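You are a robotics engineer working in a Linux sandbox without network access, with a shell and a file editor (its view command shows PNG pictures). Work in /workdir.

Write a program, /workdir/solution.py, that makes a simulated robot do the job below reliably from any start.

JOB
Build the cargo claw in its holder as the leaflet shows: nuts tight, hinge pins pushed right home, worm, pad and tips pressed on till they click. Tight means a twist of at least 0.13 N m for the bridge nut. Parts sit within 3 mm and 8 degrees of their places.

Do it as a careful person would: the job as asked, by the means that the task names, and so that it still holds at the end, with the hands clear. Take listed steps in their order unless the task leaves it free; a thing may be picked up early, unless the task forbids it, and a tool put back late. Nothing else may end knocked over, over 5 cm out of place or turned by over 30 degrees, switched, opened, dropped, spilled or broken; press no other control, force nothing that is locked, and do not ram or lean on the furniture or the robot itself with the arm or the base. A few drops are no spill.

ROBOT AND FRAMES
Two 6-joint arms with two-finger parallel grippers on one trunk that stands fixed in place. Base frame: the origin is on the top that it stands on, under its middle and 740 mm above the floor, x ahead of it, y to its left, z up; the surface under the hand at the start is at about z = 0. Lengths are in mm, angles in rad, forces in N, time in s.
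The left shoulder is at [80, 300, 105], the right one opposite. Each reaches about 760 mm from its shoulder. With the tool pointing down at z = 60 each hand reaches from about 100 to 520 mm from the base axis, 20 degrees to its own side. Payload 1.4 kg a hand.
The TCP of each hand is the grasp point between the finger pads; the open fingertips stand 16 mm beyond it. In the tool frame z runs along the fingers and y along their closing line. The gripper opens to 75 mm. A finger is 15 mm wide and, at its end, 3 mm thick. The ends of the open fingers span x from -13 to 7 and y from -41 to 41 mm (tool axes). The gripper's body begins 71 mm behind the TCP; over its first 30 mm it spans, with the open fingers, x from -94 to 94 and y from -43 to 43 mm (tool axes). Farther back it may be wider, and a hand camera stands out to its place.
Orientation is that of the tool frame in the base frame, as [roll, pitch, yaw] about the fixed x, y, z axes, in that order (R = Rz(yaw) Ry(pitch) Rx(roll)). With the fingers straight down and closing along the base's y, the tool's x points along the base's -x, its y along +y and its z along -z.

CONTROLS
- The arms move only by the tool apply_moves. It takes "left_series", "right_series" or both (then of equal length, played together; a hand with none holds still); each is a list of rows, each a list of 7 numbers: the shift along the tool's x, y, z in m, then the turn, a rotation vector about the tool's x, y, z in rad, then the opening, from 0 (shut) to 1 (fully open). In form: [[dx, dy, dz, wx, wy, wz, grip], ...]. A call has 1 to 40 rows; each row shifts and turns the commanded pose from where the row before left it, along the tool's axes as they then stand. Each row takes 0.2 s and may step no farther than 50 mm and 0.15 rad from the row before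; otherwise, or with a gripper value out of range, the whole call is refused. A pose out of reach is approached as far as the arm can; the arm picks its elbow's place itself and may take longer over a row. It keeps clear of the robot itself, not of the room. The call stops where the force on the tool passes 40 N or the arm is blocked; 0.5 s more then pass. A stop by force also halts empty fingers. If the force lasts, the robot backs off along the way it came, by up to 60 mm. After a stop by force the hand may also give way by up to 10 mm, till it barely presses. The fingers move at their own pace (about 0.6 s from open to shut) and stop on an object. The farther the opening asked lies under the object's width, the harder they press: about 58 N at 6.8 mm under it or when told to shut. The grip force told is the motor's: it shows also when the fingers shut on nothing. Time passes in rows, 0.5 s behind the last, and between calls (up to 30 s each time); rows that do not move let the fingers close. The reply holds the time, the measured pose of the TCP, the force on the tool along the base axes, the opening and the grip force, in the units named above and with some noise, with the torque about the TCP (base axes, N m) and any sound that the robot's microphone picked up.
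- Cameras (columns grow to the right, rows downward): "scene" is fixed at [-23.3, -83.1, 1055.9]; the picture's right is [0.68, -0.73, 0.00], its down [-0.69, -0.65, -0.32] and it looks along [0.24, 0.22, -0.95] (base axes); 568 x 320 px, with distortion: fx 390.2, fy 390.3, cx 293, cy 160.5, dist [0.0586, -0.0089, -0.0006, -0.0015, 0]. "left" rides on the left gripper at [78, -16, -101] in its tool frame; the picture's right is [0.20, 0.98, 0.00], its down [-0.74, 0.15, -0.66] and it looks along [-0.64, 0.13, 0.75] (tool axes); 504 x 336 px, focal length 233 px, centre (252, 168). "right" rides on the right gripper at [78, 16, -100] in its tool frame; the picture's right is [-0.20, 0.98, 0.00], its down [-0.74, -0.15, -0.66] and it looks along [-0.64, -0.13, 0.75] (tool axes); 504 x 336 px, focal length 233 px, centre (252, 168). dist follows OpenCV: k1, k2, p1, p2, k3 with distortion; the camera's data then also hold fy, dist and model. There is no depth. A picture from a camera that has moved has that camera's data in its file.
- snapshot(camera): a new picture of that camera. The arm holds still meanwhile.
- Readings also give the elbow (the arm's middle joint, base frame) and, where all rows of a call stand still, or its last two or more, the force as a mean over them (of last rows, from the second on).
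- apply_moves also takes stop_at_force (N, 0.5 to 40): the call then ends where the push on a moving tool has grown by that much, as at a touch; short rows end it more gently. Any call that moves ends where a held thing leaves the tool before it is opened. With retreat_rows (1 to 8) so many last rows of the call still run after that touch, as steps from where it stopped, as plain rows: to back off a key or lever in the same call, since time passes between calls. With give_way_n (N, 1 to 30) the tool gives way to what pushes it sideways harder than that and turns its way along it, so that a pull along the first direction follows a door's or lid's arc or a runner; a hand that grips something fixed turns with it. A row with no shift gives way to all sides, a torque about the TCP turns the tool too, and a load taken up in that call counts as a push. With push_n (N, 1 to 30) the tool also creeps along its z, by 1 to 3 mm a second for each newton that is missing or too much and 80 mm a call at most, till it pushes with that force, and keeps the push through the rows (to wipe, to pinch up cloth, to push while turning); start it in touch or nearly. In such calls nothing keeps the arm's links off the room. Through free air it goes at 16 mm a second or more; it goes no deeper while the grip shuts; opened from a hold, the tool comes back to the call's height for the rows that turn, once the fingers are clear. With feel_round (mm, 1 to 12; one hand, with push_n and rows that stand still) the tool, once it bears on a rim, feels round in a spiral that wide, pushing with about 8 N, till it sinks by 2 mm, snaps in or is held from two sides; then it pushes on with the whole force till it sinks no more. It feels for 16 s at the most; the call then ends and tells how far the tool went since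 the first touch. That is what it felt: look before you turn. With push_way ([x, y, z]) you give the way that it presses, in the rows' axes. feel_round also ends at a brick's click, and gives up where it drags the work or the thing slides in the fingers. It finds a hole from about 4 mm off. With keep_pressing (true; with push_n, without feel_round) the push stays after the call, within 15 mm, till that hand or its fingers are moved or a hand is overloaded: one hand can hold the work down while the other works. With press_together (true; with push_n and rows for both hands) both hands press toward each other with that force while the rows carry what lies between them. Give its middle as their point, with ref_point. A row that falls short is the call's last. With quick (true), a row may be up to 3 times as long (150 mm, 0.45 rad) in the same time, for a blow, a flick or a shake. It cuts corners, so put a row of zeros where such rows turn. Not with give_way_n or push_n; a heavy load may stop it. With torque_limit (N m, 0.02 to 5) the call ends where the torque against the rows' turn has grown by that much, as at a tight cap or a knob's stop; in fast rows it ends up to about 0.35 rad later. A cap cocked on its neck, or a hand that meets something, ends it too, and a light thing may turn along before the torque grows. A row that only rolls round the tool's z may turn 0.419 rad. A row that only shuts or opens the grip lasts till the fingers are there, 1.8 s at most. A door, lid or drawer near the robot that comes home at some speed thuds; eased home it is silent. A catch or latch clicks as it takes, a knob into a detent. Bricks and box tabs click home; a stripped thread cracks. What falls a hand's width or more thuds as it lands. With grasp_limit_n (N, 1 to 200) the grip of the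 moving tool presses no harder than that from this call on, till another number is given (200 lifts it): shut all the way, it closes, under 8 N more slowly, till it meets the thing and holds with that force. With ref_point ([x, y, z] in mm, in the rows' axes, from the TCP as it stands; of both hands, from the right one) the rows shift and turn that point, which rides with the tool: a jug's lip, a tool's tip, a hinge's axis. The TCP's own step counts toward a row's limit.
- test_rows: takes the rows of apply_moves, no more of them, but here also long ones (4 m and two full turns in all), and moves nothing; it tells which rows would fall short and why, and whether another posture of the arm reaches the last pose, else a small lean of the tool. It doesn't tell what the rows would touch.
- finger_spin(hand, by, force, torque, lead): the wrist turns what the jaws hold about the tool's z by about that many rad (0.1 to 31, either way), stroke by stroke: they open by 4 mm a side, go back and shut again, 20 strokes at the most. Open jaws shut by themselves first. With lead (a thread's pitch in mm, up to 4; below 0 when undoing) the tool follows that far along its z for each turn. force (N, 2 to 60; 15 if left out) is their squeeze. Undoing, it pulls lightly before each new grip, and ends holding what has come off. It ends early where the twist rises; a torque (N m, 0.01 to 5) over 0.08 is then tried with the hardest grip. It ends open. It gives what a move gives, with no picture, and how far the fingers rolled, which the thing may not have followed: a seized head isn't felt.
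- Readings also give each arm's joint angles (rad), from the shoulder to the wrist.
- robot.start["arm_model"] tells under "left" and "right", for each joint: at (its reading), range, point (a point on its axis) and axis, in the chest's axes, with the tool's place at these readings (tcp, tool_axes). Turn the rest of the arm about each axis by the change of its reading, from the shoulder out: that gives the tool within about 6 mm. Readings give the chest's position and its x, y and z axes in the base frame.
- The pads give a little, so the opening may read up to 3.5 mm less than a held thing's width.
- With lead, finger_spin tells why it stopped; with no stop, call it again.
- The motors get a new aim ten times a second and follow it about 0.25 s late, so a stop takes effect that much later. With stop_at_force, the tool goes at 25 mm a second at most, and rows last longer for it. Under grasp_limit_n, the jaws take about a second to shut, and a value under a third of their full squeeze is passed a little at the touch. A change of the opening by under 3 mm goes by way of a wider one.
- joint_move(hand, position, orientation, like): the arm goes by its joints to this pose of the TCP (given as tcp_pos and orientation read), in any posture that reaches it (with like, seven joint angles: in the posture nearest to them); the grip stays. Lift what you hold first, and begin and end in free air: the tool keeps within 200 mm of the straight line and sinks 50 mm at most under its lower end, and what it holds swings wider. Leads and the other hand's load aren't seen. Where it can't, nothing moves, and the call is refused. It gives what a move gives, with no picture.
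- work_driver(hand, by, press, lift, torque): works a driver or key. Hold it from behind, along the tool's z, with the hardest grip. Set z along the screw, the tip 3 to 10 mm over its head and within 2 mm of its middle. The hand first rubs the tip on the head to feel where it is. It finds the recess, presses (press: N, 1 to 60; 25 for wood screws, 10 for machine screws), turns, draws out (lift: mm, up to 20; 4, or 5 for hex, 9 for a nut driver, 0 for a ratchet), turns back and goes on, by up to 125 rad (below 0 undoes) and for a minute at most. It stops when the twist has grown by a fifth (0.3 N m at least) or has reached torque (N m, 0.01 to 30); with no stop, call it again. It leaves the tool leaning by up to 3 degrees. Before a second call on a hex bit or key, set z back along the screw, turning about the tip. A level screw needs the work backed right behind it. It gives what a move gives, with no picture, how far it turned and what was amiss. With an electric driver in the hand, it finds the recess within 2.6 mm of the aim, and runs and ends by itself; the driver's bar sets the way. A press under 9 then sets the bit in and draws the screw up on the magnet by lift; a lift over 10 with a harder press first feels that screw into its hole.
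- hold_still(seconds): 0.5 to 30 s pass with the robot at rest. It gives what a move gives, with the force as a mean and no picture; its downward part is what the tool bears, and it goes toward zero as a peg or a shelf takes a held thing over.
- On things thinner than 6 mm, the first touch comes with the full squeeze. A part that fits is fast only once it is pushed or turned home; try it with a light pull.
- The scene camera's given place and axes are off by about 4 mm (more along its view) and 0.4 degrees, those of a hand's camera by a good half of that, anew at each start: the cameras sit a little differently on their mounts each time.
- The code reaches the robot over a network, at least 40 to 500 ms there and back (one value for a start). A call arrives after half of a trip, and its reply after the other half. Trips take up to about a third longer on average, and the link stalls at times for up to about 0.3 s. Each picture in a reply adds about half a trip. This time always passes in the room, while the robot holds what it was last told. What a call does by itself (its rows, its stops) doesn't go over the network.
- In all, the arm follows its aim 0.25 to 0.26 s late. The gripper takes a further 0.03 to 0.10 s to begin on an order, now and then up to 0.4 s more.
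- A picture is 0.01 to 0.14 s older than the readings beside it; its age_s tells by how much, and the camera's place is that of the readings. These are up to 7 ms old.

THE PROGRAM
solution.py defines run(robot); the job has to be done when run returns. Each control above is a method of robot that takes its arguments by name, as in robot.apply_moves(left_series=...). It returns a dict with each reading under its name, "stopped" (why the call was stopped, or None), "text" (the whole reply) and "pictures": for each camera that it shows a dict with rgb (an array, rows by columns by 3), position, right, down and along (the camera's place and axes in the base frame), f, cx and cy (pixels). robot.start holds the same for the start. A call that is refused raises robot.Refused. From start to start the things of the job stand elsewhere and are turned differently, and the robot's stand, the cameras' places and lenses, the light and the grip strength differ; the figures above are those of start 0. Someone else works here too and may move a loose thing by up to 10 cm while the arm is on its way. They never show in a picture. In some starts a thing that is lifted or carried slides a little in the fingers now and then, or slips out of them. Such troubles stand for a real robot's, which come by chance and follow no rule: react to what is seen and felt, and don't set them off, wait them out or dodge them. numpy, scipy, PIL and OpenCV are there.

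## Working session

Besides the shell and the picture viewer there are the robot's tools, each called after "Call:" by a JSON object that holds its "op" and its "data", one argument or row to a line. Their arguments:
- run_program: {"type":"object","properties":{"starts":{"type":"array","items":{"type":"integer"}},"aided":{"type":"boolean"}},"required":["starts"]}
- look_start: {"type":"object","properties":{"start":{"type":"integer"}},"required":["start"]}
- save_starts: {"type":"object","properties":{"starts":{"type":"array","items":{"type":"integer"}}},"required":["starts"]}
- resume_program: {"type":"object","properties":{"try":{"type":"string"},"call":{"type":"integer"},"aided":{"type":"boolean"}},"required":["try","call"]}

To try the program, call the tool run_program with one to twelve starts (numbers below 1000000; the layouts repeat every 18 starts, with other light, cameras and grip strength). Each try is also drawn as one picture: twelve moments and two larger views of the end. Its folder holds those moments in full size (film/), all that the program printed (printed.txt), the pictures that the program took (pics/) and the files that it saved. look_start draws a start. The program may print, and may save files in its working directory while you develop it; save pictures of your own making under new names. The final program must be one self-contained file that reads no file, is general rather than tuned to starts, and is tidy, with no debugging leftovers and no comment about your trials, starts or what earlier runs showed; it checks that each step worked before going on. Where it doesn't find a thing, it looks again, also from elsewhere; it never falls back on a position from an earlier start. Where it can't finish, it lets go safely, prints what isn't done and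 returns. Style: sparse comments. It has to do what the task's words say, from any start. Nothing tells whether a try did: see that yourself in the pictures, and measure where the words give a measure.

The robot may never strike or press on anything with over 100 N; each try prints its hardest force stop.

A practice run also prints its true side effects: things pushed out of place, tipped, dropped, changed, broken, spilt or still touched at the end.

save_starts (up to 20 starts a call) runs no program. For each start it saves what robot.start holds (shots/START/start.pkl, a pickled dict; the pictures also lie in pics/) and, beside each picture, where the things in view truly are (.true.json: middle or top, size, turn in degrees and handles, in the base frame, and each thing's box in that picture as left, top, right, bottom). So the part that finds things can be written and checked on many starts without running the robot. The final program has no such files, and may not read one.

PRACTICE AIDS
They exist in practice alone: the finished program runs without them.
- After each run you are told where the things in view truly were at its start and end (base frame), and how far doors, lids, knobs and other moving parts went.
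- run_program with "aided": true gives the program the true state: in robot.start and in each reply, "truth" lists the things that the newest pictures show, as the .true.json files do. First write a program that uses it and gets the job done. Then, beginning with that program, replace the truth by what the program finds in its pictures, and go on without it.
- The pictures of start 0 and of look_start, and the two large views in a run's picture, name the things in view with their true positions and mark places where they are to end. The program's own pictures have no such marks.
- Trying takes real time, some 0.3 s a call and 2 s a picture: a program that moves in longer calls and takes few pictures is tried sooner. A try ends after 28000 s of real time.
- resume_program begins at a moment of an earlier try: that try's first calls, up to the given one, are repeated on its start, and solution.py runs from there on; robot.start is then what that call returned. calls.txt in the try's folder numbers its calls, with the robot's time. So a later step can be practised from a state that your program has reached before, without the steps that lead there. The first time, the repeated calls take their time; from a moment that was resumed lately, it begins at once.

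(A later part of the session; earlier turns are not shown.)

```bash
cd /workdir; cat src/d_arm.py
```

```text
# ---------------------------------------------------------------- the arms

class Setback(Exception):
    """A step went wrong in a way that a fresh look and another try may mend."""


class Belief:
    """Mean and covariance of all the small unknowns: the arms' errors and the poses of things."""

    def __init__(self):
        self.x, self.P = np.zeros(0), np.zeros((0, 0))

    def add(self, mean, sd):
        first = len(self.x)
        self.x = np.r_[self.x, np.ones(6) * mean]
        self.P = np.pad(self.P, (0, 6))
        self.P[first:, first:] = np.diag((np.ones(6) * sd) ** 2)
        return slice(first, first + 6)

    def reset(self, block, cov):
        self.x[block] = self.P[block] = self.P[:, block] = 0
        self.P[block, block] = cov

    def fade(self, block, keep, sd):
        self.x[block] *= keep
        self.P[block] *= keep
        self.P[:, block] *= keep
        self.P[block, block] += np.diag(sd ** 2) * (1 - keep ** 2)

    def loosen(self, block, cov):
        self.P[block, block] += cov

    def tie(self, block, H):
        """Adds H @ x to a block."""
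        F = np.eye(len(self.x))
        F[block] += H
        self.x, self.P = F @ self.x, F @ self.P @ F.T

    def learn(self, h, change, sd):
        """Takes in one reading, which puts h @ x higher by change."""
        gain = self.P @ h / (h @ self.P @ h + sd ** 2)
        self.x += gain * change
        self.P -= np.outer(gain, h @ self.P)

    def absorb(self, H, before, change, after):
        """Takes in that H @ x has moved by change and its covariance has shrunk from before to after."""
        K = np.linalg.solve(before, H @ self.P).T
        self.x += K @ change
        self.P -= K @ (before - after) @ K.T
        self.P = (self.P + self.P.T) / 2


class Linkage:
    """An arm's kinematics. Its angles are heading, shoulder, elbow, wrist pitch, wrist tilt and roll."""

    def __init__(self, model, chest):
        real = [i for i, (low, high) in enumerate(model["range"]) if high > low]
        at, span, P, A = (np.array(model[k], float)[real] for k in ("at", "range", "point", "axis"))
        P += chest
        tool = frame(Rotation.from_matrix(np.array(model["tool_axes"]).T).as_matrix(), np.add(model["tcp"], chest))
        wrist = P[5] + unit(A[5]) * ((P[4] - P[5]) @ unit(A[5]))
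        ahead = np.cross(A[1], UP)
        self.base = P[0] * [1, 1, 0]
        plane = (np.array([P[1], P[2], P[3], wrist]) - self.base) @ np.array([ahead, UP]).T
        self.shoulder, self.lengths = plane[0], norm(np.diff(plane, axis=0), axis=1)
        self.wrist = apply(inv(tool), wrist)
        now = self.solve(tool)
        signs = np.sign((self.chain(now)[2] * A).sum(1))
        self.limits = np.sort(now[:, None] + signs[:, None] * (span - at[:, None]))
        self.limits[2, 0] = 0.12

    def points(self, q):
        """Shoulder, elbow, wrist pitch joint and wrist, for one set of angles or many."""
        pitch = np.cumsum(q[..., 1:4], axis=-1)
        steps = np.stack([np.sin(pitch), np.cos(pitch)], -1) * self.lengths[:, None]
        r, z = np.moveaxis(self.shoulder + np.cumsum(np.insert(steps, 0, 0, axis=-2), axis=-2), -1, 0)
        return self.base + np.stack([r * np.cos(q[..., :1]), r * np.sin(q[..., :1]), z], -1)

    def pose(self, q):
        R = spin(2, q[..., 0]) @ spin(1, q[..., 1:4].sum(-1)) @ spin(0, q[..., 4]) @ spin(2, q[..., 5])
        return frame(R, self.points(q)[..., 3, :] - R @ self.wrist)

    def chain(self, q):
        """The tool's pose, and a point and the axis of each joint."""
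        T, P, M = self.pose(q), self.points(q), spin(2, q[0]) @ spin(1, q[1:4].sum())
        return T, np.vstack([self.base, P, P[3]]), np.array([UP, M[:, 1], M[:, 1], M[:, 1], M[:, 0], T[:3, 2]])

    def solve(self, T):
        """Angles for one or many tool poses; nan where the arm is too short."""
        R = T[..., :3, :3]
        W = T[..., :3, 3] + R @ self.wrist - self.base
        heading = np.arctan2(W[..., 1], W[..., 0])
        c, s = np.cos(heading)[..., None], np.sin(heading)[..., None]
        ahead, side = c * R[..., 0, :] + s * R[..., 1, :], c * R[..., 1, :] - s * R[..., 0, :]
        pitch = np.arctan2(ahead[..., 2], R[..., 2, 2]) % (2 * np.pi)
        r = np.hypot(W[..., 0], W[..., 1]) - self.shoulder[0] - self.lengths[2] * np.sin(pitch)
        z = W[..., 2] - self.shoulder[1] - self.lengths[2] * np.cos(pitch)
        a, b = self.lengths[:2]
        bend = (r * r + z * z - a * a - b * b) / (2 * a * b)
        elbow = np.arccos(np.where(abs(bend) < 1, bend, np.nan))
        shoulder = np.arctan2(r, z) - np.arctan2(b * np.sin(elbow), a + b * np.cos(elbow))
        return np.stack([heading, shoulder, elbow, pitch - shoulder - elbow, -np.arcsin(np.clip(side[..., 2], -1, 1)),
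                         np.arctan2(side[..., 0], side[..., 1])], -1)

    def room(self, q):
        """How far the angles keep from the joints' ends."""
        return np.nan_to_num(np.minimum(q - self.limits[:, 0], self.limits[:, 1] - q).min(-1), nan=-1)

    @staticmethod
    def load(q):
        """Rough torques of the arm's own weight, in N m."""
        upper, fore, hand = np.moveaxis(np.sin(np.cumsum(q[..., 1:4], axis=-1)), -1, 0)
        wrist = hand * (1.0 + 0.5 * np.cos(q[..., 4]))
        tilt = 0.5 * np.sin(q[..., 4]) * np.cos(q[..., 1:4].sum(-1))
        return np.stack([0 * tilt, 8.6 * upper + 5.2 * fore + wrist, 5.2 * fore + wrist, wrist, tilt, 0 * tilt], -1)


def camera_pose(data):
    axes = np.array([data["right"], data["down"], data["along"]]).T
    return frame(Rotation.from_matrix(axes).as_matrix(), data["position"])


class Arm:
    """One arm: where it truly is, and how to move it in spite of its soft, sticky joints."""

    DRIFT = np.array([1.5, 1.5, 2, 3, 3, 3]) / 1000
    FLEX = np.array([1, 1.35, 2, 6, 14, 10]) / 1000
    HOME = shift(338, 0, 115) @ turn_y(180)
    STIFFNESS = np.array([80, 80, 80, 10, 10, 10])
    WIDEST = 75.0

    def __init__(self, robot, name, belief):
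        self.robot, self.name, self.belief = robot, name, belief
        self.link = Linkage(robot.start["arm_model"][name], np.array(robot.start["chest position"], float))
        self.offset = belief.add(np.array([0, 0, 10, 14, 0, 0]) / 1000, np.array([25, 12, 15, 30, 32, 30]) / 1000)
        self.play = belief.add(np.array([-3, -1, -0.5, -1.5, -2, -3]) / 1000, np.array([1, 0.7, 0.7, 1.5, 1.5, 2]) / 1000)
        self.sag = belief.add(np.array([0, 0.3, 0, 6, 14, 0]) / 1000, np.array([0, 0.7, 0.9, 2, 4, 0]) / 1000)
        self.drift, self.flex, self.strain = belief.add(0, self.DRIFT), belief.add(0, self.FLEX / 2), np.zeros(6)
        self.stand = belief.add(0, np.array([1, 1, 1.5, 0.004, 0.005, 0.001]))
        self.mount = belief.add(0, np.array([1.8, 1.8, 3, 0.005, 0.005, 0.005]))
        self.way, self.q, self.held = np.zeros(6), self.link.solve(moved(self.HOME, self.link.base)), None
        # The readings are zeroed at the home pose: there the joints' errors leave the TCP in place.
        T, G = self.place()
        G[:, self.stand] = G[:, self.drift] = 0
        belief.tie(self.stand, np.vstack([skew(T[:3, 3]) @ G[3:] - G[:3], 0 * G[3:]]))
        self.q = None
        self.lag = np.array([[5, 21, 16, 15, 13, 15], [3.5, 19, 15, 14, 12, 15]]) / 1000
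        self.read(robot.start)
        self.aim, self.opening, self.clicks = self.q.copy(), self.width, 0
        self.lens = inv(self.link.pose(self.q)) @ camera_pose(robot.start["pictures"][name])

    def read(self, reply):
        get = lambda key: np.array(reply[f"{self.name}_{key}"], float)
        self.note(frame(Rotation.from_euler("xyz", get("orientation")).as_matrix(), get("tcp_pos")))
        self.width, self.force, self.moment = float(get("grip_width")), get("contact_force"), get("moment")
        self.squeeze, self.text = float(get("finger_force")), reply["text"]
        strain = self.jacobian(self.tool()[:3, 3]).T @ np.r_[self.force / 1000, self.moment] * np.clip(norm(self.force) / 1.5 - 1.3, 0, 1)
        self.belief.fade(self.flex, np.exp(-norm(strain - self.strain)), self.FLEX / 2)
        self.strain = strain

    def note(self, T):
        q = self.link.solve(T)
        if self.q is not None:
            self.way = np.clip(self.way + (q - self.q) * (abs(q - self.q) > 0.001) / 0.003, -1, 1)
            self.belief.fade(self.drift, np.exp(-norm(q - self.q) / 0.5), self.DRIFT)
        self.q = q

    def bend(self, q):
        """How far the links stand from the readings q when the tool touches nothing."""
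        x = self.belief.x
        return x[self.offset] + x[self.drift] + x[self.play] * self.way + x[self.sag] * self.link.load(q)

    def true_angles(self):
        return self.q + self.bend(self.q) + (self.FLEX + self.belief.x[self.flex]) * self.strain

    def footing(self):
        return shift(*self.link.base) @ twist(self.belief.x[self.stand]) @ shift(*-self.link.base)

    def tool(self, q=None):
        return self.footing() @ self.link.pose(self.true_angles() if q is None else q + self.bend(q))

    def joints_for(self, T):
        """The readings at which the tool truly has the pose, or the poses, T."""
        q = self.link.solve(inv(self.footing()) @ T)
        return q - self.bend(q)

    def lens_pose(self):
        return self.lens @ twist(self.belief.x[self.mount])

    def place(self):
        """The tool's pose, and its world twist per change of the belief."""
        T, P, A = self.link.chain(self.true_angles())
        J, G = np.vstack([np.cross(P, A).T, A.T]), np.zeros((6, len(self.belief.x)))
        G[:, self.offset] = G[:, self.drift] = J
        G[:, self.play], G[:, self.sag] = J * self.way, J * self.link.load(self.q)
        G[:, self.flex] = J * self.strain
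        G[:, self.stand] = adjoint(shift(*self.link.base))
        return self.footing() @ T, G

    def camera(self):
        T, G = self.place()
        C = T @ self.lens_pose()
        G[:, self.mount] = adjoint(C)
        return C, G

    def jacobian(self, point):
        """Shift of a point that rides with the tool, and turn of the tool, per turn of each joint."""
        _, P, A = self.link.chain(self.true_angles())
        return np.vstack([np.cross(A, apply(inv(self.footing()), point) - P).T, A.T])

    def hear(self, reply):
        self.clicks += bool(re.search("heard:.*(snap|click)", reply.get("text", "")))
        if notes(reply.get("text", "")): log("    NOTE", self.name, notes(reply["text"]))  #dev
        return reply

    def snapshot(self):
        data = self.hear(self.robot.snapshot(camera=self.name))["pictures"][self.name]
        self.note(camera_pose(data) @ inv(self.lens))
        return Picture(data)

    def play_rows(self, rows, **options):
        reply = self.hear(self.robot.apply_moves(**{self.name + "_series": rows}, **options))
        self.read(reply)
        return not reply["stopped"] and "out of reach" not in reply["text"]

    def sync(self):
        """Makes the commanded pose known again, by setting it to where the arm stands."""
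        self.aim, T = self.within_limits(self.q), self.link.pose(self.within_limits(self.q))
        try:
            self.read(self.hear(self.robot.joint_move(hand=self.name, position=T[:3, 3].tolist(),
                                                      orientation=Rotation.from_matrix(T[:3, :3]).as_euler("xyz").tolist())))
        except self.robot.Refused as why:
            log("    SYNC refused", why)  #dev
            pass

    def rows(self, aims, opening):
        poses = self.link.pose(np.array([self.aim, *aims]))
        steps = [untwist(inv(a) @ b) for a, b in zip(poses, poses[1:])]
        return [[*(s[:3] / 1000).tolist(), *s[3:].tolist(), float(np.clip(opening / self.WIDEST, 0, 1))] for s in steps]

    def spaced(self, aims):
        """The aims, with more between them where a row would be too long."""
        out = []
        for a, b in zip([self.aim, *aims], aims):
            step = untwist(inv(self.link.pose(a)) @ self.link.pose(b))
            n = int(max(norm(step[:3]) / 44, norm(step[3:]) / 0.135)) + 1
            out += [a + (b - a) * k / n for k in range(1, n + 1)]
        return out

    def send(self, aims, opening=None):
        """Plays commanded angles as rows. Tells whether all of them ran."""
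        self.opening = self.opening if opening is None else opening
        aims = self.spaced(aims)
        for first in range(0, len(aims), 40):
            part = aims[first:first + 40]
            if not self.play_rows(self.rows(part, self.opening)):
                self.sync()
                return False
            self.aim = part[-1]
        return True

    def admits(self, q):
        """Whether the robot's own guard lets the arm come down to these angles."""
        above = np.r_[q[0], -0.2, 1.1, 1.6, q[4:]]
        rows = self.rows([*np.linspace(self.aim, above, 7)[1:], *np.linspace(above, q, 7)[1:]], self.opening)
        short = re.search(r"fall short: row ([\d, ]+)", self.robot.test_rows(**{self.name + "_series": rows})["text"])
        return not short or str(len(rows)) not in re.findall(r"\d+", short[1])

    def lead(self, change):
        """How far the aim must run ahead for the joints to move by change."""
        return np.where(change > 0, self.lag[1], self.lag[0]) * np.tanh(change / 0.002)

    def within_limits(self, q):
        return np.clip(q, self.link.limits[:, 0] + 0.004, self.link.limits[:, 1] - 0.004)

    def resample(self, path, speed):
        """Angles along a path from here, one a row, at about speed mm/s and easing out."""
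        dense = [self.q]
        for q in path:
            n = int(abs(q - dense[-1]).max() / 0.04) + 1
            dense += list(dense[-1] + (q - dense[-1]) * np.arange(1, n + 1)[:, None] / n)
        poses = self.link.pose(np.array(dense))
        steps = [untwist(inv(a) @ b) for a, b in zip(poses, poses[1:])]
        time = np.cumsum([0] + [max(norm(s[:3]) / speed, norm(s[3:]) / min(0.62, speed / 150)) + 1e-6 for s in steps])
        n = int(time[-1] / 0.2 + 0.8) + 1
        pace = np.minimum(np.minimum(np.arange(1, n + 1), np.arange(n, 0, -1)) / 1.7, 1)
        at = np.cumsum(pace) / pace.sum() * time[-1]
        return np.array([np.interp(at, time, joint) for joint in np.transpose(dense)]).T

    def follow(self, path, speed=190, opening=None, rest=1):
        """Moves through a list of angles, as they will be read."""
        path, start = self.resample(path, speed), self.q
        change = np.diff(np.vstack([start, path]), axis=0)
        aims = list(self.within_limits(path + self.lead(change)))
        if not self.send(aims + aims[-1:] * rest, opening):
            return False
        if norm(self.force) > 2.5:
            return True
        if rest and abs(self.aim - self.q).max() > 0.055:
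            log("    DESYNC", (self.aim - self.q) * 1000, self.force)  #dev
            self.sync()
            return True
        went = (abs(change[-1]) > 0.004) & (abs(path[-1] - start) > 0.03) & (abs(change[-1]) < 0.03) & (rest > 0)
        for j in np.flatnonzero(went):
            k = int(change[-1, j] > 0)
            self.lag[k, j] += 0.15 * np.clip(abs(self.aim[j] - self.q[j]) - self.lag[k, j], -0.008, 0.008)
        return True

    def line(self, goal, start=None):
        """Angles along a straight line to a true tool pose."""
        start = self.tool() if start is None else start
        step = untwist(inv(start) @ goal)
        n = int(norm(step[:3]) / 15 + norm(step[3:]) / 0.1) + 1
        return self.joints_for(np.array([start @ twist(step * k / n) for k in range(1, n + 1)]))

    def wait(self, rows=1, opening=None):
        return self.send([self.aim] * rows, opening)

    def strain_for(self, q, force, point):
        """How far the aim must lie past the angles q for a point that rides with the tool to press with a force."""
        T, P, A = self.link.chain(q)
        return np.cross(A, apply(T, point) - P) @ force / 1000 * (1 / self.STIFFNESS + self.FLEX)

    def push(self, force, point, rows=3):
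        """Presses with a force at a point that rides with the tool and bears on something."""
        q = self.joints_for(self.tool())
        change = self.strain_for(q, force, point)
        aim = self.within_limits(q + change + self.lead(change / 10))
        return self.send([self.aim + (aim - self.aim) * k / rows for k in range(1, rows + 1)] + [aim])

    def relax(self):
        """Takes the load off the tool."""
        q = self.joints_for(self.tool())
        aim = self.within_limits(q + 0.5 * self.lead(q - self.q))
        return self.send([(self.aim + aim) / 2, aim])

    def feel(self, way, mm, newtons):
        """Lets the robot feel round for a hole."""
        self.play_rows(self.rows([self.aim] * 5, self.opening), push_n=newtons, feel_round=mm,
                       push_way=(self.link.pose(self.q)[:3, :3].T @ way).tolist())
        self.sync()

    def nudge(self, goal, point, tight):
        """One correction toward a tool pose, by the joints that will do it most exactly.

        tight holds the errors that count as one unit: a 3 x 3 weighting for the point (in tool axes)
        and an angle for the turn. Returns the error in such units before the correction."""
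        T = self.tool()
        at = apply(T, point)
        weight = np.zeros((6, 6))
        weight[:3, :3], weight[3:, 3:] = tight[0], np.eye(3) / rad(tight[1])
        error = weight @ np.r_[apply(goal, point) - at, rotvec(goal[:3, :3] @ T[:3, :3].T)]
        if norm(error) < 1:
            return norm(error)
        J, best = weight @ self.jacobian(at), (np.inf, None)
        scatter = (J * J).sum(0) * (np.array([1.3, 4.5, 4.5, 2.4, 2, 6]) / 1000) ** 2
        for chosen in itertools.product((0, 1), repeat=6):
            part = J * chosen
            change = np.linalg.solve(part.T @ part + np.eye(6), part.T @ error)
            cost = norm(error - J @ change) ** 2 + 0.6 * scatter @ chosen
            if any(chosen) and cost < best[0] and self.link.room(self.q + change) > 0.005:
                best = cost, change
        change, start = best[1], self.q
        if change is None or not self.send([self.within_limits(start + change + self.lead(4 * change))] * 2):
            raise Setback("the arm cannot get there")
        if norm(self.force) < 2.5:
            short = np.clip((start + change - self.q) * np.sign(change), -0.006, 0.006) * (abs(change) > 0.0007)
            self.lag[(change > 0) * 1, range(6)] += 0.3 * short
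        log("      nudge %.1f" % norm(error), (change * 1000).round(1), ((self.q - start) * 1000).round(1))  #dev
        return norm(error)

    def settle(self, goal, point=(0, 0, 0), mm=0.5, slack=2.0, way=UP, deg=1.5, tries=6):
        """Trims the tool to within mm across way, slack along it, and deg. Tells whether it got there."""
        along = np.outer(way, way)
        tight = (np.eye(3) - along) / mm + along / slack, deg
        return any(self.nudge(goal, point, tight) < 1 for _ in range(tries))
```

```bash
cd /workdir; cat src/e_parts.py src/g_space.py src/i_plan.py
```

```text
# ---------------------------------------------------------------- what the things look like

STUD, HINGE = 26.92, (46.02, 0, 63.6)
CLEVISES = [turn_z(45 + 90 * k) for k in range(4)]
SLOTS = [shift(0, 58 * k - 87, 10) for k in range(4)]


def holder_solids():
    solids = [(box(-80, 80, -80, 80, 0, 10, 8.6), "plate"), (box(-51.55, 51.55, -51.55, 51.55, 10, 14.65, 4), "grey"),
              (box(-10.66, 10.66, -13.76, -10.91, 14.65, 34.65), "grey"),
              (box(-10.66, 10.66, 31.39, 33.17, 14.65, 34.65), "grey")]
    for s in (-1, 1):
        solids += [(rod(5.12, 14.65, 77, s * STUD), "post"),
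                   (lathe((2.64, 77), (2.64, 96.65), (1.64, 98.65), x=s * STUD), "bright"),
                   (box(s * 10.66, s * 13.68, -13.76, 33.17, 14.65, 34.65), "grey")]
    cheek = [(32.97, 14.65), (58.77, 14.65), (58.77, 70.8), (55.92, 73.65), (35.82, 73.65), (32.97, 70.8)]
    for k, clevis in enumerate(CLEVISES):
        solids += placed(turn_z(90 * k), [(box(52.75, 61.31, -15.24, 15.24, 10, 19.3), "black")])
        solids += placed(clevis, [
            (slab(cheek, 6.19, 12.85), "grey"), (slab(cheek, -12.85, -6.19), "grey"),
            (box(32.97, 58.77, -6.19, 6.19, 14.65, 51.6), "grey"), (box(56.9, 58.77, -6.19, 6.19, 51.6, 57.5), "grey"),
            (box(32.97, 35.7, -6.19, 6.19, 51.6, 57.5), "grey"),
            (slab(circle(5.08, HINGE[0], HINGE[2]), -12.9, -12), "brass"),
            (slab(circle(2.26, HINGE[0], HINGE[2]), -12.95, -12), "hole")])
    return solids


def servo_solids():
    body = [(box(-10, 10, -10.2, 30.4, z0, z1), m)
            for z0, z1, m in ((0, 9.1, "black"), (9.1, 26.5, "purple"), (26.5, 37, "black"))]
    flanges = [(box(-9.3, 9.3, y0, y1, 26.8, 28.8), "black") for y0, y1 in ((-17.6, -10.2), (30.4, 37.8))]
    return body + flanges + [(lathe((2.8, 37), (2.8, 43), (1.8, 44)), "brass")]


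def bridge_solids():
    solids = [(rod(11.6, 0, 11.5), "blue"), (lathe((3.4, 11.5), (3.4, 17), (2.4, 18)), "steel"),
              (box(-STUD, STUD, -3.5, 3.5, 0, 11.1), "blue")]
    for x in (-STUD, STUD):
        solids += [(rod(6.45, 0, 11.3, x), "blue"), (rod(2.4, 10, 11.35, x), "hole")]
    return solids


def pin_solids():
    return placed(turn_y(90), [(loft((square(5), -24.5), (square(6), -23.5), (square(6), 0)), "orange"),
                               (lathe((2.4, 0), (2.4, 20), (1.2, 22.5)), "steel")])


def finger_solids():
    outlines = ([(-32.6, 8), (-9.6, 8), (-9.6, 25.5), (-31, 25.5)], [(-9.6, 0), (9.6, 0), (9.6, 25), (-9.6, 25.5)],
                [(-9.6, 25.5), (9.6, 25), (30.2, 58.9), (15, 58.9)],
                [(15, 58.9), (30.2, 58.9), (10.7, 91), (-2, 91), (-2, 86)])
    return [(slab(outline, -6, 6), "white") for outline in outlines] + [(box(1, 9, -4, 4, 91, 101), "white")]


def rack_solids():
    cheeks = [(box(-13.7, 13.7, side * 6.5, side * 12.2, 0, 14.75), "wood") for side in (-1, 1)]
    return [(box(-40, 40, -115, 115, 0, 10, 4), "wood")] + [s for slot in SLOTS for s in placed(slot, cheeks)]


WORM_SOLIDS = [(lathe((9.8, 0), (11.7, 2.6), (11.7, 17.8), (10.2, 21.1)), "cream"),
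        (lathe((3.3, 21.1), (3.3, 30.5), (2.3, 32)), "steel")]
BUSH_SOLIDS = [(rod(8, 0, 10), "brass"), (rod(3.8, 9, 10.05), "hole")]
NUT_SOLIDS = [(rod(4.5, 0, 4.5), "mirror"), (rod(8.5, 4.5, 13.9), "mirror"), (rod(8.5, 13.9, 14), "bright"),
       (rod(2.46, 13, 14.05), "hole")]
PAD_SOLIDS = [(lathe((11, 0), (11, 12.35), (8.1, 16)), "black")]
TIP_SOLIDS = [(loft((square(7.5), 0), (square(7.5), 15.1), (square(5.7), 20)), "red")]


def jaw_solids(side):
    """One jaw, with its pad at y = 0."""
    layers = [(rect(back, front, side * inner, side * outer), z) for z, back, front, inner, outer in (
        (14, -3.74, 5.95, -0.24, 2.62), (8, -11.36, 5.41, 0.06, 4.05), (0, -19.78, 5.47, 0.46, 5.46),
        (-11.92, -30.6, 5.57, 1.06, 7.45), (-49.72, -62, 5.86, 2.95, 23), (-70, -94, 5.9, 3, 23))]
    return [(loft(a, b), "jaw") for a, b in zip(layers, layers[1:])]


JAWS = {side: Shape(jaw_solids(side)) for side in (-1, 1)}
PALM = Shape([(box(-90, 14, -43, 43, -100, -56), "jaw")])
HAND_BODY = surface([
    (box(-94, 6, -43, 43, -84, -70), "jaw"), (rod(33, -205, -78, -44), "jaw"),
    (box(70, 102, -33, 33, -125, -93), "jaw"), (box(-16, 80, -22, 22, -138, -116), "jaw")], 10)
PINCH = np.array([0.5, 0, 10])


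def pointing(heading, lean):
    """A tool that points down with its jaws' slopes toward heading, and leans that way."""
    return turn_z(heading) @ turn_y(180 - lean)


def grips(width, points, headings=(0,), cost=0.0, leans=range(-20, 46, 5)):
    """Tool poses in a part's frame, each with the part's width there and a cost."""
    return [(shift(*point) @ pointing(heading, lean) @ shift(*-PINCH), width, cost + 0.2 * k + ((lean - 10) / 35) ** 2)
            for k, point in enumerate(points) for heading in headings for lean in leans]


def folds(n, turn=turn_z):
    return [turn(360 * k / n) for k in range(n)]


class Kind:
    """A sort of thing: its shape and leading tints, the turns that leave it the same, its grips and ways of lying."""

    def __init__(self, name, solids, key, turns, holds=(), count=1, rests=(), headings=range(0, 360, 20)):
        self.name, self.shape, self.key, self.count = name, Shape(solids), tint_set(key), count
        self.turns, self.round = np.array(turns), len(turns) > 4
        self.middle = (self.shape.V.min(0) + self.shape.V.max(0)) / 2
        self.radius = norm(self.shape.V - self.middle, axis=1).max()
        self.rests = []
        for rest in (np.eye(4), *rests):
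            rest = moved(rest, -UP * apply(rest, self.shape.V)[:, 2].min())
            alike = sum(angle(rest[2, :3], turn[:3, :3] @ rest[2, :3]) < 1 for turn in turns)
            self.rests += [turn_z(heading) @ rest for heading in headings if heading < 360 / alike]
        if holds:
            holds = [hold for hold in holds if self.shape.distance(apply(hold[0], HAND_BODY)) > 2]
            self.grips, self.widths, self.costs = (np.array(column) for column in zip(*holds))
            self.points = surface(solids, 4)


HOLDER = Kind("holder", holder_solids(), "dark", folds(1), headings=range(-40, 41, 10))
RACK = Kind("rack", rack_solids(), "wood brass", folds(2), headings=range(0, 180, 10))
SERVO = Kind("servo", servo_solids(), "dark purple", folds(1),
             grips(20, [(0, y, 34) for y in (10, 15, 5, 0, 20)], (90, 270)) + grips(40.6, [(0, 10.1, 35.5)], (0, 180)))
WORM = Kind("worm", WORM_SOLIDS, "light", folds(24), grips(23.4, [(0, 0, 13), (0, 0, 17)]))
BUSH = Kind("bush", BUSH_SOLIDS, "brass", folds(24), grips(16, [(0, 0, 9.5)]))
BRIDGE = Kind("bridge", bridge_solids(), "blue", folds(2), grips(23.2, [(0, 0, 9.8)]))
NUT = Kind("nut", NUT_SOLIDS, "light", folds(24), grips(17, [(0, 0, 12)]), 2)
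PAD = Kind("pad", PAD_SOLIDS, "dark", folds(24), grips(22, [(0, 0, 10)]))
FINGER = Kind("finger", finger_solids(), "light", folds(1),
              grips(12, [(11, 0, 42), (17, 0, 51), (21, 0, 60), (15, 0, 71), (9, 0, 82)], (0, 180)), 4, headings=())
PIN = Kind("pin", pin_solids(), "orange", folds(4, turn_x), grips(12, [(-14, 0, 3.8), (-18, 0, 3.8), (-21, 0, 3.8)], (0, 180)), 4)
TIP = Kind("tip", TIP_SOLIDS, "red", folds(4), grips(15, [(0, 0, 11)]), 4)
PARTS = [SERVO, WORM, BUSH, BRIDGE, NUT, PAD, FINGER, PIN, TIP]
# ---------------------------------------------------------------- free space and ways through it

JAW_POINTS = {side: np.vstack([surface(JAWS[side].solids, 4.5), box(-3, 5.9, 0, 2.6 * side, 15.9, 16)]) for side in JAWS}
LINK_GIRTH = 38 * np.array([[1, 0, 0], [-1, 0, 0], [0, 1, 0], [0, -1, 0], [0, 0, -1]])


def hand_points(width):
    return np.vstack([HAND_BODY] + [JAW_POINTS[s] + [0, s * width / 2, 0] for s in JAWS])


class Terrain:
    """Height maps of the obstacles, grown by each of a few margins."""

    MARGINS = (1, 2.5, 5, 10, 20)
    CORNER, SIZE = np.array([-300, -1000]), (1200, 2000)

    def __init__(self, solids):
        self.maps = [np.zeros(self.SIZE, np.int16) for _ in self.MARGINS]
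        for V in sorted(solids, key=lambda V: V[:, 2].max()):
            outline = cv2.convexHull(np.round(8 * (V[:, :2] - self.CORNER)[:, ::-1]).astype(np.int32))
            for heights, margin in zip(self.maps, self.MARGINS):
                top = int(4 * (V[:, 2].max() + margin))
                cv2.fillConvexPoly(heights, outline, top, shift=3)
                cv2.polylines(heights, [outline], True, top, int(2 * margin), shift=3)

    def clearance(self, X, floor=0.0):
        """The widest margin that each set of points keeps; from the table it keeps floor times as much."""
        at = np.clip(X[..., :2] - self.CORNER + 0.5, 0, np.subtract(self.SIZE, 1)).astype(np.int32)
        cell, z = at[..., 0] * self.SIZE[1] + at[..., 1], 4 * X[..., 2]
        clear, open_ = np.zeros(len(X)), np.arange(len(X))
        for heights, margin in zip(self.maps, self.MARGINS):
            open_ = open_[(z[open_] > np.maximum(heights.ravel()[cell[open_]], 4 * max(1.5, floor * margin))).all(1)]
            clear[open_] = margin
        return clear

    def around(self, arm, Q, points, floor=0.0):
        """The clearance of the forearm, and of points that ride with the tool, at each set of angles."""
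        clear, share = np.zeros(len(Q)), np.linspace(0, 1, 5)[:, None]
        for first in range(0, len(Q), 200):
            q = Q[first:first + 200]
            P = arm.link.points(q)
            links = np.concatenate([P[:, 1:2] + share * (P[:, 2:3] - P[:, 1:2]), P[:, 3:]], 1)
            links = (links[:, :, None] + LINK_GIRTH).reshape(len(q), -1, 3)
            clear[first:first + 200] = self.clearance(np.concatenate([apply(arm.tool(q), points), links], 1), floor)
        return clear

    def route(self, arm, goal, points, rng):
        """Angles to pass on the way to goal, each with the least clearance of its leg."""
        ends = np.array([arm.q, goal])
        high = np.c_[ends[:, 0], [[-0.2, 1.1, 1.6]] * 2, ends[:, 4:]]
        vias = [ends + (high - ends) * share for share in (0.15, 0.35, 0.6, 1)]
        vias += [arm.within_limits(arm.joints_for(moved(arm.tool(ends), UP * rise))) for rise in (20, 45, 80)]
        vias = np.vstack(vias)
        vias = np.vstack([vias, np.repeat(vias, 2, axis=0) + rng.normal(0, 0.2, (2 * len(vias), 6))])
        vias = vias[arm.link.room(vias) > 0]
        nodes = np.vstack([ends, vias[self.around(arm, vias, points) > 0]])
        length = norm((nodes[:, None] - nodes) * [400, 400, 300, 240, 190, 110], axis=2)
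        cost, clear = length + 120, {}
        while True:
            before = dijkstra(cost, indices=0, return_predecessors=True)[1]
            if before[1] < 0:
                raise Setback("there is no free way")
            path = [1]
            while path[0]:
                path.insert(0, before[path[0]])
            legs = list(zip(path, path[1:]))
            if all(leg in clear for leg in legs):
                return [(nodes[b], clear[a, b]) for a, b in legs]
            for a, b in set(legs) - set(clear):
                n = int(length[a, b] / 12) + 2
                c = self.around(arm, nodes[a] + (nodes[b] - nodes[a]) * (np.arange(n)[:, None] + 0.5) / n, points, 3)
                clear[a, b] = c.min()
                # Only the first steps may graze something, if the arm already stands that close.
                excused = min(np.argmax(np.r_[c, 1] > 0), 4) * (a == 0)
                risk = length[a, b] * np.mean((20 / np.maximum(c, 1)) ** 1.3 - 1) + 3000 * excused
                cost[a, b] = 0 if (c == 0).sum() > excused else cost[a, b] + risk
# ---------------------------------------------------------------- choosing grips

Stance = namedtuple("Stance", "cost turn out")
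Move = namedtuple("Move", "cost arm part seat hold width out")
WIDE, LOOSE, HOVER = 14, 5, 10


class Seat:
    """Where the hand leaves a part: its pose on a parent, how far its nose goes in on the way there,
    and how far it then sinks by itself."""

    def __init__(self, kind, parent, T, entry, clicks=False, sinks=0, way=-UP, nose=(0, 0, 0), turns=None):
        self.kind, self.parent, self.T, self.entry, self.clicks, self.sinks = kind, parent, T, entry, clicks, sinks
        self.axis, self.nose, self.part = np.array(way, float), np.array(nose, float), None
        self.turns = kind.turns if turns is None else turns

    def pose(self):
        return self.parent.pose() @ self.T if self.parent else self.T

    def way(self):
        return self.pose()[:3, :3] @ self.axis


class Planner(Bench):
    """Chooses arms, grips and the order of like parts."""

    def ease(self, arm, terrain, poses, points):
        """A cost for each tool pose that grows near the joints' ends and near obstacles."""
        Q = arm.joints_for(poses)
        room, cost = arm.link.room(Q), np.full(len(Q), np.inf)
        ok = room > 0.035
        clear = terrain.around(arm, Q[ok], points)
        cost[ok] = np.where(clear > 0, 0.12 / room[ok] + 3.5 / np.maximum(clear, 1) + 0.5 * Q[ok, 4] ** 2, np.inf)
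        return cost

    def stances(self, arm, terrain, kind, W, turns, grips, opening, lift):
        """For each grip, the best way to stand at a part at W, to move it by lift, and to leave it."""
        poses = (W @ turns @ grips[:, None]).reshape(-1, 4, 4)
        points, body = hand_points(opening)[::2], apply(W, kind.shape.V)
        cost = self.ease(arm, terrain, poses, points)
        for share in (1, 0.5):
            ok = np.isfinite(cost)
            cost[ok] = np.maximum(cost[ok], 0.6 * self.ease(arm, terrain, moved(poses[ok], share * lift), points))
        leaving, outs = np.full(len(poses), np.inf), np.zeros((len(poses), 3))
        for slant in (0, 0.5, 1, 2):
            ok = np.flatnonzero(np.isfinite(cost) & (leaving > 0.4 + slant / 2))
            ways = (1 - slant) * UP - slant * poses[ok, :3, 2]
            ways /= norm(ways, axis=1)[:, None]
            tip = np.einsum("nij,nj->ni", apply(poses[ok], points), ways).min(1)
            out = ways * ((ways @ body.T).max(1) - tip + 9)[:, None]
            effort = np.max([self.ease(arm, terrain, moved(poses[ok], share * out), points) for share in (0.3, 0.65, 1)], 0)
            effort = 0.3 * effort + slant / 2 + norm(out, axis=1) / 200
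            better = effort < leaving[ok]
            leaving[ok[better]], outs[ok[better]] = effort[better], out[better]
        near = norm(apply(poses, HAND_BODY[::8])[..., :2] - arm.link.base[:2], axis=2).min(1)
        cost += leaving + np.clip((130 - near) / 30, 0, 3)
        for name, T in self.barred:
            if name == arm.name:
                cost[(abs(poses - T)[:, :3] < [0.2, 0.2, 0.2, 12]).all((1, 2))] = np.inf
        cost, outs = cost.reshape(len(grips), -1), outs.reshape(len(grips), -1, 3)
        return [Stance(cost[g, k], turns[k], outs[g, k]) for g, k in enumerate(cost.argmin(1))]

    def lift(self, part):
        return UP * (HOVER + 22 if part.kind is FINGER else 22)

    def moves(self, parts, seats, ghosts=()):
        """The best move of each part to each seat."""
        kind = seats[0].kind
        best = {}
        for arm, width in itertools.product(self.hands, np.unique(kind.widths)):
            grips, costs = kind.grips[kind.widths == width], kind.costs[kind.widths == width]
            picks = [self.stances(arm, self.terrain(arm, part), kind, part.pose(), kind.turns, grips, width + WIDE,
                                  self.lift(part)) for part in parts]
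            for seat in seats:
                terrain = self.terrain(arm, None, [(kind, other.pose()) for other in ghosts if other is not seat])
                puts = self.stances(arm, terrain, kind, seat.pose(), seat.turns, grips, width + LOOSE,
                                    -seat.way() * (seat.entry + HOVER))
                for part, pick in zip(parts, picks):
                    total = costs + [a.cost + 1.5 * b.cost for a, b in zip(pick, puts)] + 0.3 * (arm is not self.active)
                    g = total.argmin()
                    move = Move(total[g], arm, part, seat, pick[g].turn @ grips[g], width, pick[g].out)
                    best[part, seat] = min(best.get((part, seat), move), move, key=lambda move: move.cost)
        return best

    def next_pair(self, parts, seats):
        """Shares out the parts among the seats; returns the pair that would be hardest to do last."""
        cost = {pair: min(move.cost, 40) for pair, move in self.moves(parts, seats, seats).items()}
        shares = [list(zip(chosen, order)) for chosen in itertools.combinations(parts, min(len(parts), len(seats)))
                  for order in itertools.permutations(seats, len(chosen))]
        log("  costs", np.array([[cost[p, s] for s in seats] for p in parts]).round(1).tolist())  #dev
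        return max(min(shares, key=lambda pairs: sum(cost[pair] ** 2 for pair in pairs)), key=cost.get)

    def allowed(self, move):
        T = move.part.pose() @ move.hold
        if move.arm.admits(move.arm.joints_for(T)):
            return True
        self.barred.append((move.arm.name, T))
        return False

    def plan(self, part, seat):
        """The best move of a part to a seat that the robot allows, or None."""
        for _ in range(10):
            move = self.moves([part], [seat])[part, seat]
            if np.isinf(move.cost) or self.allowed(move):
                return None if np.isinf(move.cost) else move

    def spots(self, kind):
        """Seats on bare table, the roomiest and handiest first."""
        taken = np.vstack([apply(thing.pose(), thing.shape.V)[::3, :2] for thing in self.things if not thing.parent])
        plate = apply(self.holder.pose(), surface(HOLDER.shape.solids[:1], 20))[:, :2]
        cells = CELLS[::2, ::2][(self.table & (CELLS[..., 0] > 110) & (CELLS[..., 0] < NEAR - 30))[::2, ::2]]
        room = norm(cells[:, None, :2] - np.vstack([taken, plate]), axis=2).min(1) - kind.radius
        reach = np.max([norm(cells - arm.link.base, axis=1) for arm in self.hands], 0)
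        worth, seats = np.where(room > 22, np.minimum(room, 60) - reach / 5, -np.inf), []
        while np.isfinite(worth.max()) and len(seats) < 12:
            spot = cells[worth.argmax()]
            worth[norm(cells - spot, axis=1) < 70] = -np.inf
            headings = (0,) if kind.round else range(0, 360 // len(kind.turns) if kind is not PIN else 360, 60)
            seats += [Seat(kind, None, shift(*spot) @ turn_z(heading) @ kind.rests[0], 0) for heading in headings]
        return seats

    def relay(self, part, seat, stops):
        """The move to the best of some stops on the way to a seat, with the cost of both legs."""
        probes = [Thing(Belief(), part.kind, stop.pose(), 0) for stop in stops]
        first, second = self.moves([part], stops), self.moves(probes, [seat])
        costs = [first[part, stop].cost + second[probe, seat].cost for stop, probe in zip(stops, probes)]
        log("  relay", np.round(costs, 1))  #dev
        move = self.plan(part, stops[np.argmin(costs)]) if np.isfinite(min(costs)) else None
        return move and move._replace(cost=min(costs))
```

```bash
cd /workdir; cat src/j_hand.py src/k_job.py drive.py fake.py
```

```text
# ---------------------------------------------------------------- picking and placing

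class Handler(Planner):
    """Takes parts up and brings them into their seats."""

    def go(self, arm, goal, speed, rest=1, opening=None):
        """Moves along a straight line."""
        path = arm.line(goal)
        if arm.link.room(path).min() < -0.03 or not arm.follow(path, speed, opening, rest):
            raise Setback("the hand did not get through")

    def unsettle(self, part, mm, deg):
        """Allows for the part having slid between the jaws."""
        A = adjoint(inv(part.local()) @ shift(*PINCH))
        cov = A @ spread([mm, 0.15 * mm, mm], [0.4 * deg, deg, 0.4 * deg]) @ A.T
        if part.kind.round:
            cov[5] = cov[:, 5] = 0
        self.belief.loosen(part.block, cov)

    def check_grip(self, arm):
        if arm.held and arm.width < arm.held.width - 5.5:
            part, arm.held = arm.held, None
            self.things.remove(part)
            self.lost = part.centre()
            raise Setback(f"the {part.kind.name} slipped out")

    def sight(self, arm, seat=None):
        """Measures the held part, and what its seat belongs to."""
        self.check_grip(arm)
        view, part = View(arm, self.things), arm.held
        self.unsettle(part, 0.15, 0.3)
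        fit = view.measure(part, surprise=3.5)
        for mm, deg in ((2, 5), (5, 12)):
            if not fit.good:
                self.unsettle(part, mm, deg)
                fit = view.measure(part)
        fits = [(part, fit)]  #dev
        for thing in [self.holder] + [t for t in self.things if isinstance(t.parent, Thing)] if seat else []:
            if view.sees(thing, 1):
                fits.append((thing, view.measure(thing, surprise=4.5)))
        show(view, fits)  #dev
        if not fit.good:
            raise Setback(f"the {part.kind.name} cannot be made out in the hand")
        return view

    def pick(self, move):
        arm, part = move.arm, move.part
        goal, opening = lambda: part.pose() @ move.hold, move.width + WIDE
        planned = part.centre()
        self.travel(arm, arm.joints_for(moved(goal(), move.out)), opening)
        arm.wait(1, opening)
        view = self.look(arm)
        if part in self.things and not view.measure(part).good:
            self.things.remove(part)
            view.study()
        if part not in self.things or norm(part.centre() - planned) > 8:
            self.lost = planned
            raise Setback(f"the {part.kind.name} is not where it was")
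        if norm((arm.tool() - moved(goal(), move.out))[:2, 3]) > 3:
            self.go(arm, moved(goal(), move.out), 60, 0)
        self.go(arm, moved(goal(), 2 * unit(move.out)), 50, 2)
        for _ in range(3):
            view = View(arm, self.things)
            fit = view.measure(part)
            show(view, [(part, fit)])  #dev
            if not fit.good:
                self.go(arm, moved(arm.tool(), move.out), 60)
                raise Setback(f"the {part.kind.name} was lost from sight")
            before = arm.q
            if arm.settle(goal(), PINCH, 1.0, 1.0, deg=2.0, tries=3) and before is arm.q:
                break
        log("  at grip", untwist(inv(goal() @ shift(*PINCH)) @ arm.tool() @ shift(*PINCH)) * [1, 1, 1, 57, 57, 57])  #dev
        hold = part.pose() @ move.hold
        error = untwist(inv(arm.tool() @ shift(*PINCH)) @ hold @ shift(*PINCH)) * [1, 0, 1, 0, 1, 0]
        lift = self.lift(part)
        arm.wait(2, 0)
        log("  closed", arm.width, arm.squeeze, arm.force)  #dev
        if not -5 < arm.width - move.width < 2:
            arm.wait(2, opening)
            self.go(arm, moved(arm.tool(), move.out), 60)
            raise Setback(f"the jaws missed the {part.kind.name}")
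        part.put(arm, shift(*PINCH) @ twist(error) @ shift(*-PINCH) @ inv(move.hold), 1e-8 * np.eye(6))
        part.width, arm.held = move.width, part
        if part.seat:
            part.seat.part = part.seat = None
        self.unsettle(part, 1.0, 1.5)
        self.sight(arm)
        self.go(arm, moved(arm.tool(), lift), 45, 2)
        self.sight(arm)

    def target(self, part, seat, turn, back):
        """The tool's pose that has the held part so far back from its seat."""
        return moved(seat.pose() @ turn, -back * seat.way()) @ inv(part.local())

    def offset(self, part, seat):
        """How far the part's nose has yet to go, and how far it is off the line."""
        d = apply(seat.pose(), seat.nose) - apply(part.pose(), seat.nose)
        return d @ seat.way(), (d @ seat.way()) * seat.way() - d

    def carry(self, arm, seat):
        """Brings the held part before its seat. Returns the stance for it."""
        part, terrain = arm.held, self.terrain(arm)
        stance, = self.stances(arm, terrain, part.kind, seat.pose(), seat.turns, inv(part.local())[None], part.width + LOOSE,
                               -seat.way() * (seat.entry + HOVER))
        if np.isinf(stance.cost):
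            raise Setback(f"the {part.kind.name} cannot be seated as it is held")
        backs = seat.entry + HOVER + np.arange(0, 50, 5)
        Q = arm.joints_for(np.array([self.target(part, seat, stance.turn, back) for back in backs]))
        Q = Q[np.cumprod(arm.link.room(Q) > 0.03) > 0]
        clear = terrain.around(arm, Q, self.load_points(arm, arm.width))
        k = np.argmax(np.minimum(clear, 10) * np.cumprod(clear > 0))
        log("  carry", "%.1f" % stance.cost, Q[k], clear, stance.out)  #dev
        self.travel(arm, Q[k])
        arm.wait()
        self.sight(arm, seat)
        if norm(self.offset(part, seat)[1]) > 2.5:
            self.go(arm, self.target(part, seat, stance.turn, backs[k]), 40, 0)
        return stance

    def align(self, arm, seat, turn, back, bias):
        part = arm.held
        self.go(arm, moved(self.target(part, seat, turn, back + 1), bias), 35, 2)
        for _ in range(4):
            self.sight(arm, seat)
            before, goal = arm.q, moved(self.target(part, seat, turn, back), bias)
            log("  align", self.offset(part, seat), np.degrees(rotvec(goal[:3, :3] @ arm.tool()[:3, :3].T)))  #dev
            if arm.settle(goal, apply(part.local(), seat.nose), 0.45, 1.5, seat.way(), 1.5, 4) and before is arm.q:
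                break

    def shove(self, arm, seat, newtons):
        """Presses the held part along its way. Returns how far it has yet to go."""
        part = arm.held
        arm.push(newtons * seat.way(), apply(part.local(), seat.nose))
        self.check_grip(arm)
        log("  shove", newtons, self.offset(part, seat), arm.force, arm.clicks)  #dev
        return self.offset(part, seat)[0]

    def enter(self, arm, seat, turn):
        """Gets the held part's nose into its seat."""
        part, depth = arm.held, min(5, seat.entry)
        blind = seat.pose()[:3, 3] - arm.camera()[0][:3, 3]
        blind = unit(blind - seat.way() * (blind @ seat.way()))
        across = np.cross(blind, seat.way())
        for along, aside in ((0, 0), (0, 0), (1, 0), (-1, 0), (0, 1), (0, -1), (2, 0), (-2, 0)):
            self.align(arm, seat, turn, seat.entry + 2.5, along * blind + aside * across)
            left, off = self.offset(part, seat)
            log("  aligned", left, off, "blind %.2f" % (off @ blind), arm.force)  #dev
            self.go(arm, moved(arm.tool(), seat.way() * (left - seat.entry + depth)), 15, 2)
            left = self.offset(part, seat)[0]
            log("  went", self.offset(part, seat), arm.force)  #dev
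            if left > seat.entry - 3.2:
                left = self.shove(arm, seat, 5)
            self.sight(arm, seat)
            left, off = self.offset(part, seat)
            log("  in?", left, off, "blind %.2f" % (off @ blind))  #dev
            if left < seat.entry - 2.2 and norm(off) < 2:
                return
            arm.relax()
            self.go(arm, moved(arm.tool(), -seat.way() * 6), 30, 0)
        raise Setback(f"the {part.kind.name} does not go in")

    def drive(self, arm, seat):
        """Takes an entered part all the way home."""
        part, clicks = arm.held, arm.clicks
        while (left := self.offset(part, seat)[0]) > 3:
            self.go(arm, moved(arm.tool(), seat.way() * min(left, 7)), 25)
            log("  drive", self.offset(part, seat), arm.force)  #dev
            if left - self.offset(part, seat)[0] < 2:
                break
        for newtons in () if seat.sinks else (6, 11, 17, 24, 31):
            left = self.shove(arm, seat, newtons)
            if arm.clicks > clicks if seat.clicks else left < 1:
                break
        self.unsettle(part, 0.7, 1)
        self.sight(arm, seat)
        log("  home", self.offset(part, seat))  #dev

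    def release(self, arm, seat, stance):
        part = arm.held
        arm.relax()
        arm.wait(2, part.width + LOOSE)
        arm.held = None
        part.put(seat.parent, moved(seat.T, -seat.sinks * UP) @ stance.turn, spread(0.5, 1) if not part.kind.round else spread(0.5, [1, 1, 0.01]))
        seat.part, part.seat = part, seat
        self.go(arm, moved(arm.tool(), stance.out), 50, 2)
        view = View(arm, self.things)
        fits = [(self.holder, view.measure(self.holder))]
        self.belief.loosen(part.block, spread(1, [2, 2, 0.01 if part.kind.round else 2]))
        fits.append((part, view.measure(part)))
        show(view, fits)  #dev
        log("  released", part.kind.name, fits[1][1].good, self.belief.x[part.block] * [1, 1, 1, 57, 57, 57], tell(self, part))  #dev
# ---------------------------------------------------------------- the job

class Job(Handler):
    def __init__(self, robot):
        super().__init__(robot)
        self.barred, self.lost = [], None

    def find(self, kind):
        if self.lost is not None:
            self.look_round(self.lost * [1, 1, 0], (280, 330), done=lambda: len(self.all(kind)) >= kind.count)
        for _ in range(2):
            if not self.search(self.holder.centre() if self.lost is None else self.lost, lambda: len(self.all(kind)) >= kind.count):
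                self.seen[:] = False
        self.lost = None
        if not self.loose(kind):
            raise Setback(f"no {kind.name} was found")

    def transfer(self, move):
        arm, seat = move.arm, move.seat
        log("MOVE %.0f" % self.robot.clock, seat.kind.name, arm.name, "%.1f" % move.cost, move.part.centre().round(), "->", seat.pose()[:3, 3].round(), "lean %.0f" % angle(move.hold[:3, 2], -UP), apply(move.hold, PINCH), move.out)  #dev
        self.pick(move)
        stance = self.carry(arm, seat)
        if not seat.entry:
            self.go(arm, self.target(arm.held, seat, stance.turn, 0), 25, 2)
            self.shove(arm, seat, 2)
        elif seat.kind is NUT:
            self.align(arm, seat, stance.turn, seat.entry + 2.5, np.zeros(3))
            self.go(arm, moved(arm.tool(), seat.way() * 7), 15, 2)
            self.shove(arm, seat, 3)
            self.sight(arm, seat)
            log("  nut", self.offset(arm.held, seat), arm.q)
            arm.relax()
            for k in range(3):
                r = self.robot.finger_spin(hand=arm.name, by=12, force=15, torque=0.2, lead=1.5)
                arm.read(r); arm.aim = arm.q.copy()
                log("  spin", r["clock"], r["stopped"], notes(r["text"]), self.offset(arm.held, seat), arm.q, arm.width)
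                if r["stopped"]: break
        else:
            self.enter(arm, seat, stance.turn)
            self.drive(arm, seat)
        self.release(arm, seat, stance)

    def fill(self, seats):
        kind = seats[0].kind
        for _ in range(3 * len(seats) + 2):
            empty = [seat for seat in seats if not seat.part]
            if not empty:
                return [seat.part for seat in seats]
            try:
                self.find(kind)
                parts = self.loose(kind)
                part, seat = self.next_pair(parts, empty) if len(empty) > 1 else (parts[0], empty[0])
                move = self.plan(part, seat)
                if not move or move.cost > 14:
                    stops = [other for other in empty if other is not seat] if kind is FINGER else self.spots(kind)
                    detour = stops and self.relay(part, seat, stops)
                    if detour and (not move or detour.cost < move.cost):
                        self.transfer(detour)
                        move = self.plan(part, seat)
                if not move:
                    raise RuntimeError("no plan")
                self.transfer(move)
                checkpoint(self)  #dev
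            except Setback as setback:
                log("SETBACK", setback)  #dev
                if any(arm.held for arm in self.arms):
                    raise

    def build(self):
        holder = self.holder
        servo, = self.fill([Seat(SERVO, holder, shift(z=26.65), 8, sinks=12)])
        worm, = self.fill([Seat(WORM, servo, shift(z=37.5), 6.5, True)])
        self.fill([Seat(BUSH, worm, shift(z=21.1), 10.9)])
        bridge, = self.fill([Seat(BRIDGE, holder, shift(z=77), 21.65)])
        self.fill([Seat(NUT, holder, shift(x, 0, 88.3), 10.35) for x in (-STUD, STUD)])
        self.fill([Seat(PAD, bridge, shift(z=11.5), 6.5, True)])
        fingers = self.fill([Seat(FINGER, holder, clevis @ shift(HINGE[0], 0, 51.6), 22) for clevis in CLEVISES])
        rolls = np.array([turn @ turn_x(deg) for turn in PIN.turns for deg in (0, -4, 4)])
        self.fill([Seat(PIN, holder, clevis @ shift(HINGE[0], -12.9, HINGE[2]) @ turn_z(90), 22.5, way=(1, 0, 0), nose=(22.5, 0, 0), turns=rolls)
                   for clevis in CLEVISES])
        self.fill([Seat(TIP, finger, shift(5, 0, 91), 10, True) for finger in fingers])
import sys; sys.path.insert(0,'/workdir')
from lib import *
import traceback
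def run(robot):
    robot=Spy(robot); b=Job(robot); pickle.dump(robot.start,open('start.pkl','wb')); spy_views(b)
    try:
        b.wake(); b.survey(); dump(b)
        log('SURVEY',robot.clock,[a.name for a in b.hands],b.ends,{k.name:len(b.all(k)) for k in PARTS if len(b.all(k))!=k.count},truth_error(b,[t for r in RECORD for t in r['truth'] or []]))
        b.build()
    except Exception: log(traceback.format_exc()[-600:], [notes(a.text) for a in b.arms])
    log('END',robot.clock,len(RECORD),time.process_time())
    pickle.dump(RECORD,open('rec.pkl','wb')); dump(b,'end.pkl')
"offline check of planning logic: perfect arm, no pictures"
import lib
from lib import *
import traceback
class Sim:
    class Refused(Exception): pass
    def __init__(s,n): s.start=Fake(n).start; s.clock=0; s.truth=None; s.calls=0
    def test_rows(s,**k): return dict(text='every row is in reach')
def fake_send(a,aims,opening=None,**o):
    a.opening=a.opening if opening is None else opening
    aims=a.spaced(aims); a.robot.clock+=0.2*len(aims)+0.8; a.aim=aims[-1]; a.note(a.link.pose(a.aim)); a.clicks+=1
    if a.opening==0:
        p=min((t for t in B.things if t.kind in PARTS),key=lambda t:t.shape.distance(apply(inv(t.pose())@a.tool(),PINCH[None]),500)); a.width=B.mv.width-1
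    else: a.width=a.opening
    return True
class F: good=True; score=1; surprise=0
class FV:
    def __init__(s,arm,things): s.arm=arm; arm.robot.clock+=0.5
    def measure(s,*a,**k): return F
    def sees(s,*a): return True
Arm.send=fake_send; Arm.push=lambda a,f,p:a.wait(4); Arm.lead=lambda a,c:0*c
lib.View=FV; lib.show=lambda *a:None; Bench.look=lambda b,arm:FV(arm,[])
KEEP=('MOVE','SETBACK','  costs','RELAY')+tuple(sys.argv[2:])
lib.log=lambda *a:print(*a) if str(a[0]).startswith(KEEP) else None
op=Handler.pick
def pick(b,m): b.mv=m; op(b,m)
Handler.pick=pick
Sim.finger_spin=lambda s,**k:dict(clock=0,stopped='x',text='')
L=pickle.load(open('/workdir/layouts.pkl','rb'))
for n in map(int,sys.argv[1].split(',')):
    print('=====',n); t0=time.time()
    B=Job(Sim(n)); things,B.table,B.ends=L[n]; B.seen[:]=True
    for a in B.arms: a.read=lambda r:None; a.send([B.parked(a)],12)
    for k,T in things: B.things.append(Thing(B.belief,KINDS[k],T,spread(1,1)))
    B.holder,B.rack=B.all(HOLDER)[0],B.all(RACK)[0]
    try: B.build()
    except Exception: print(traceback.format_exc()[-700:])
    print('clock',B.robot.clock,'cpu',time.time()-t0)
```

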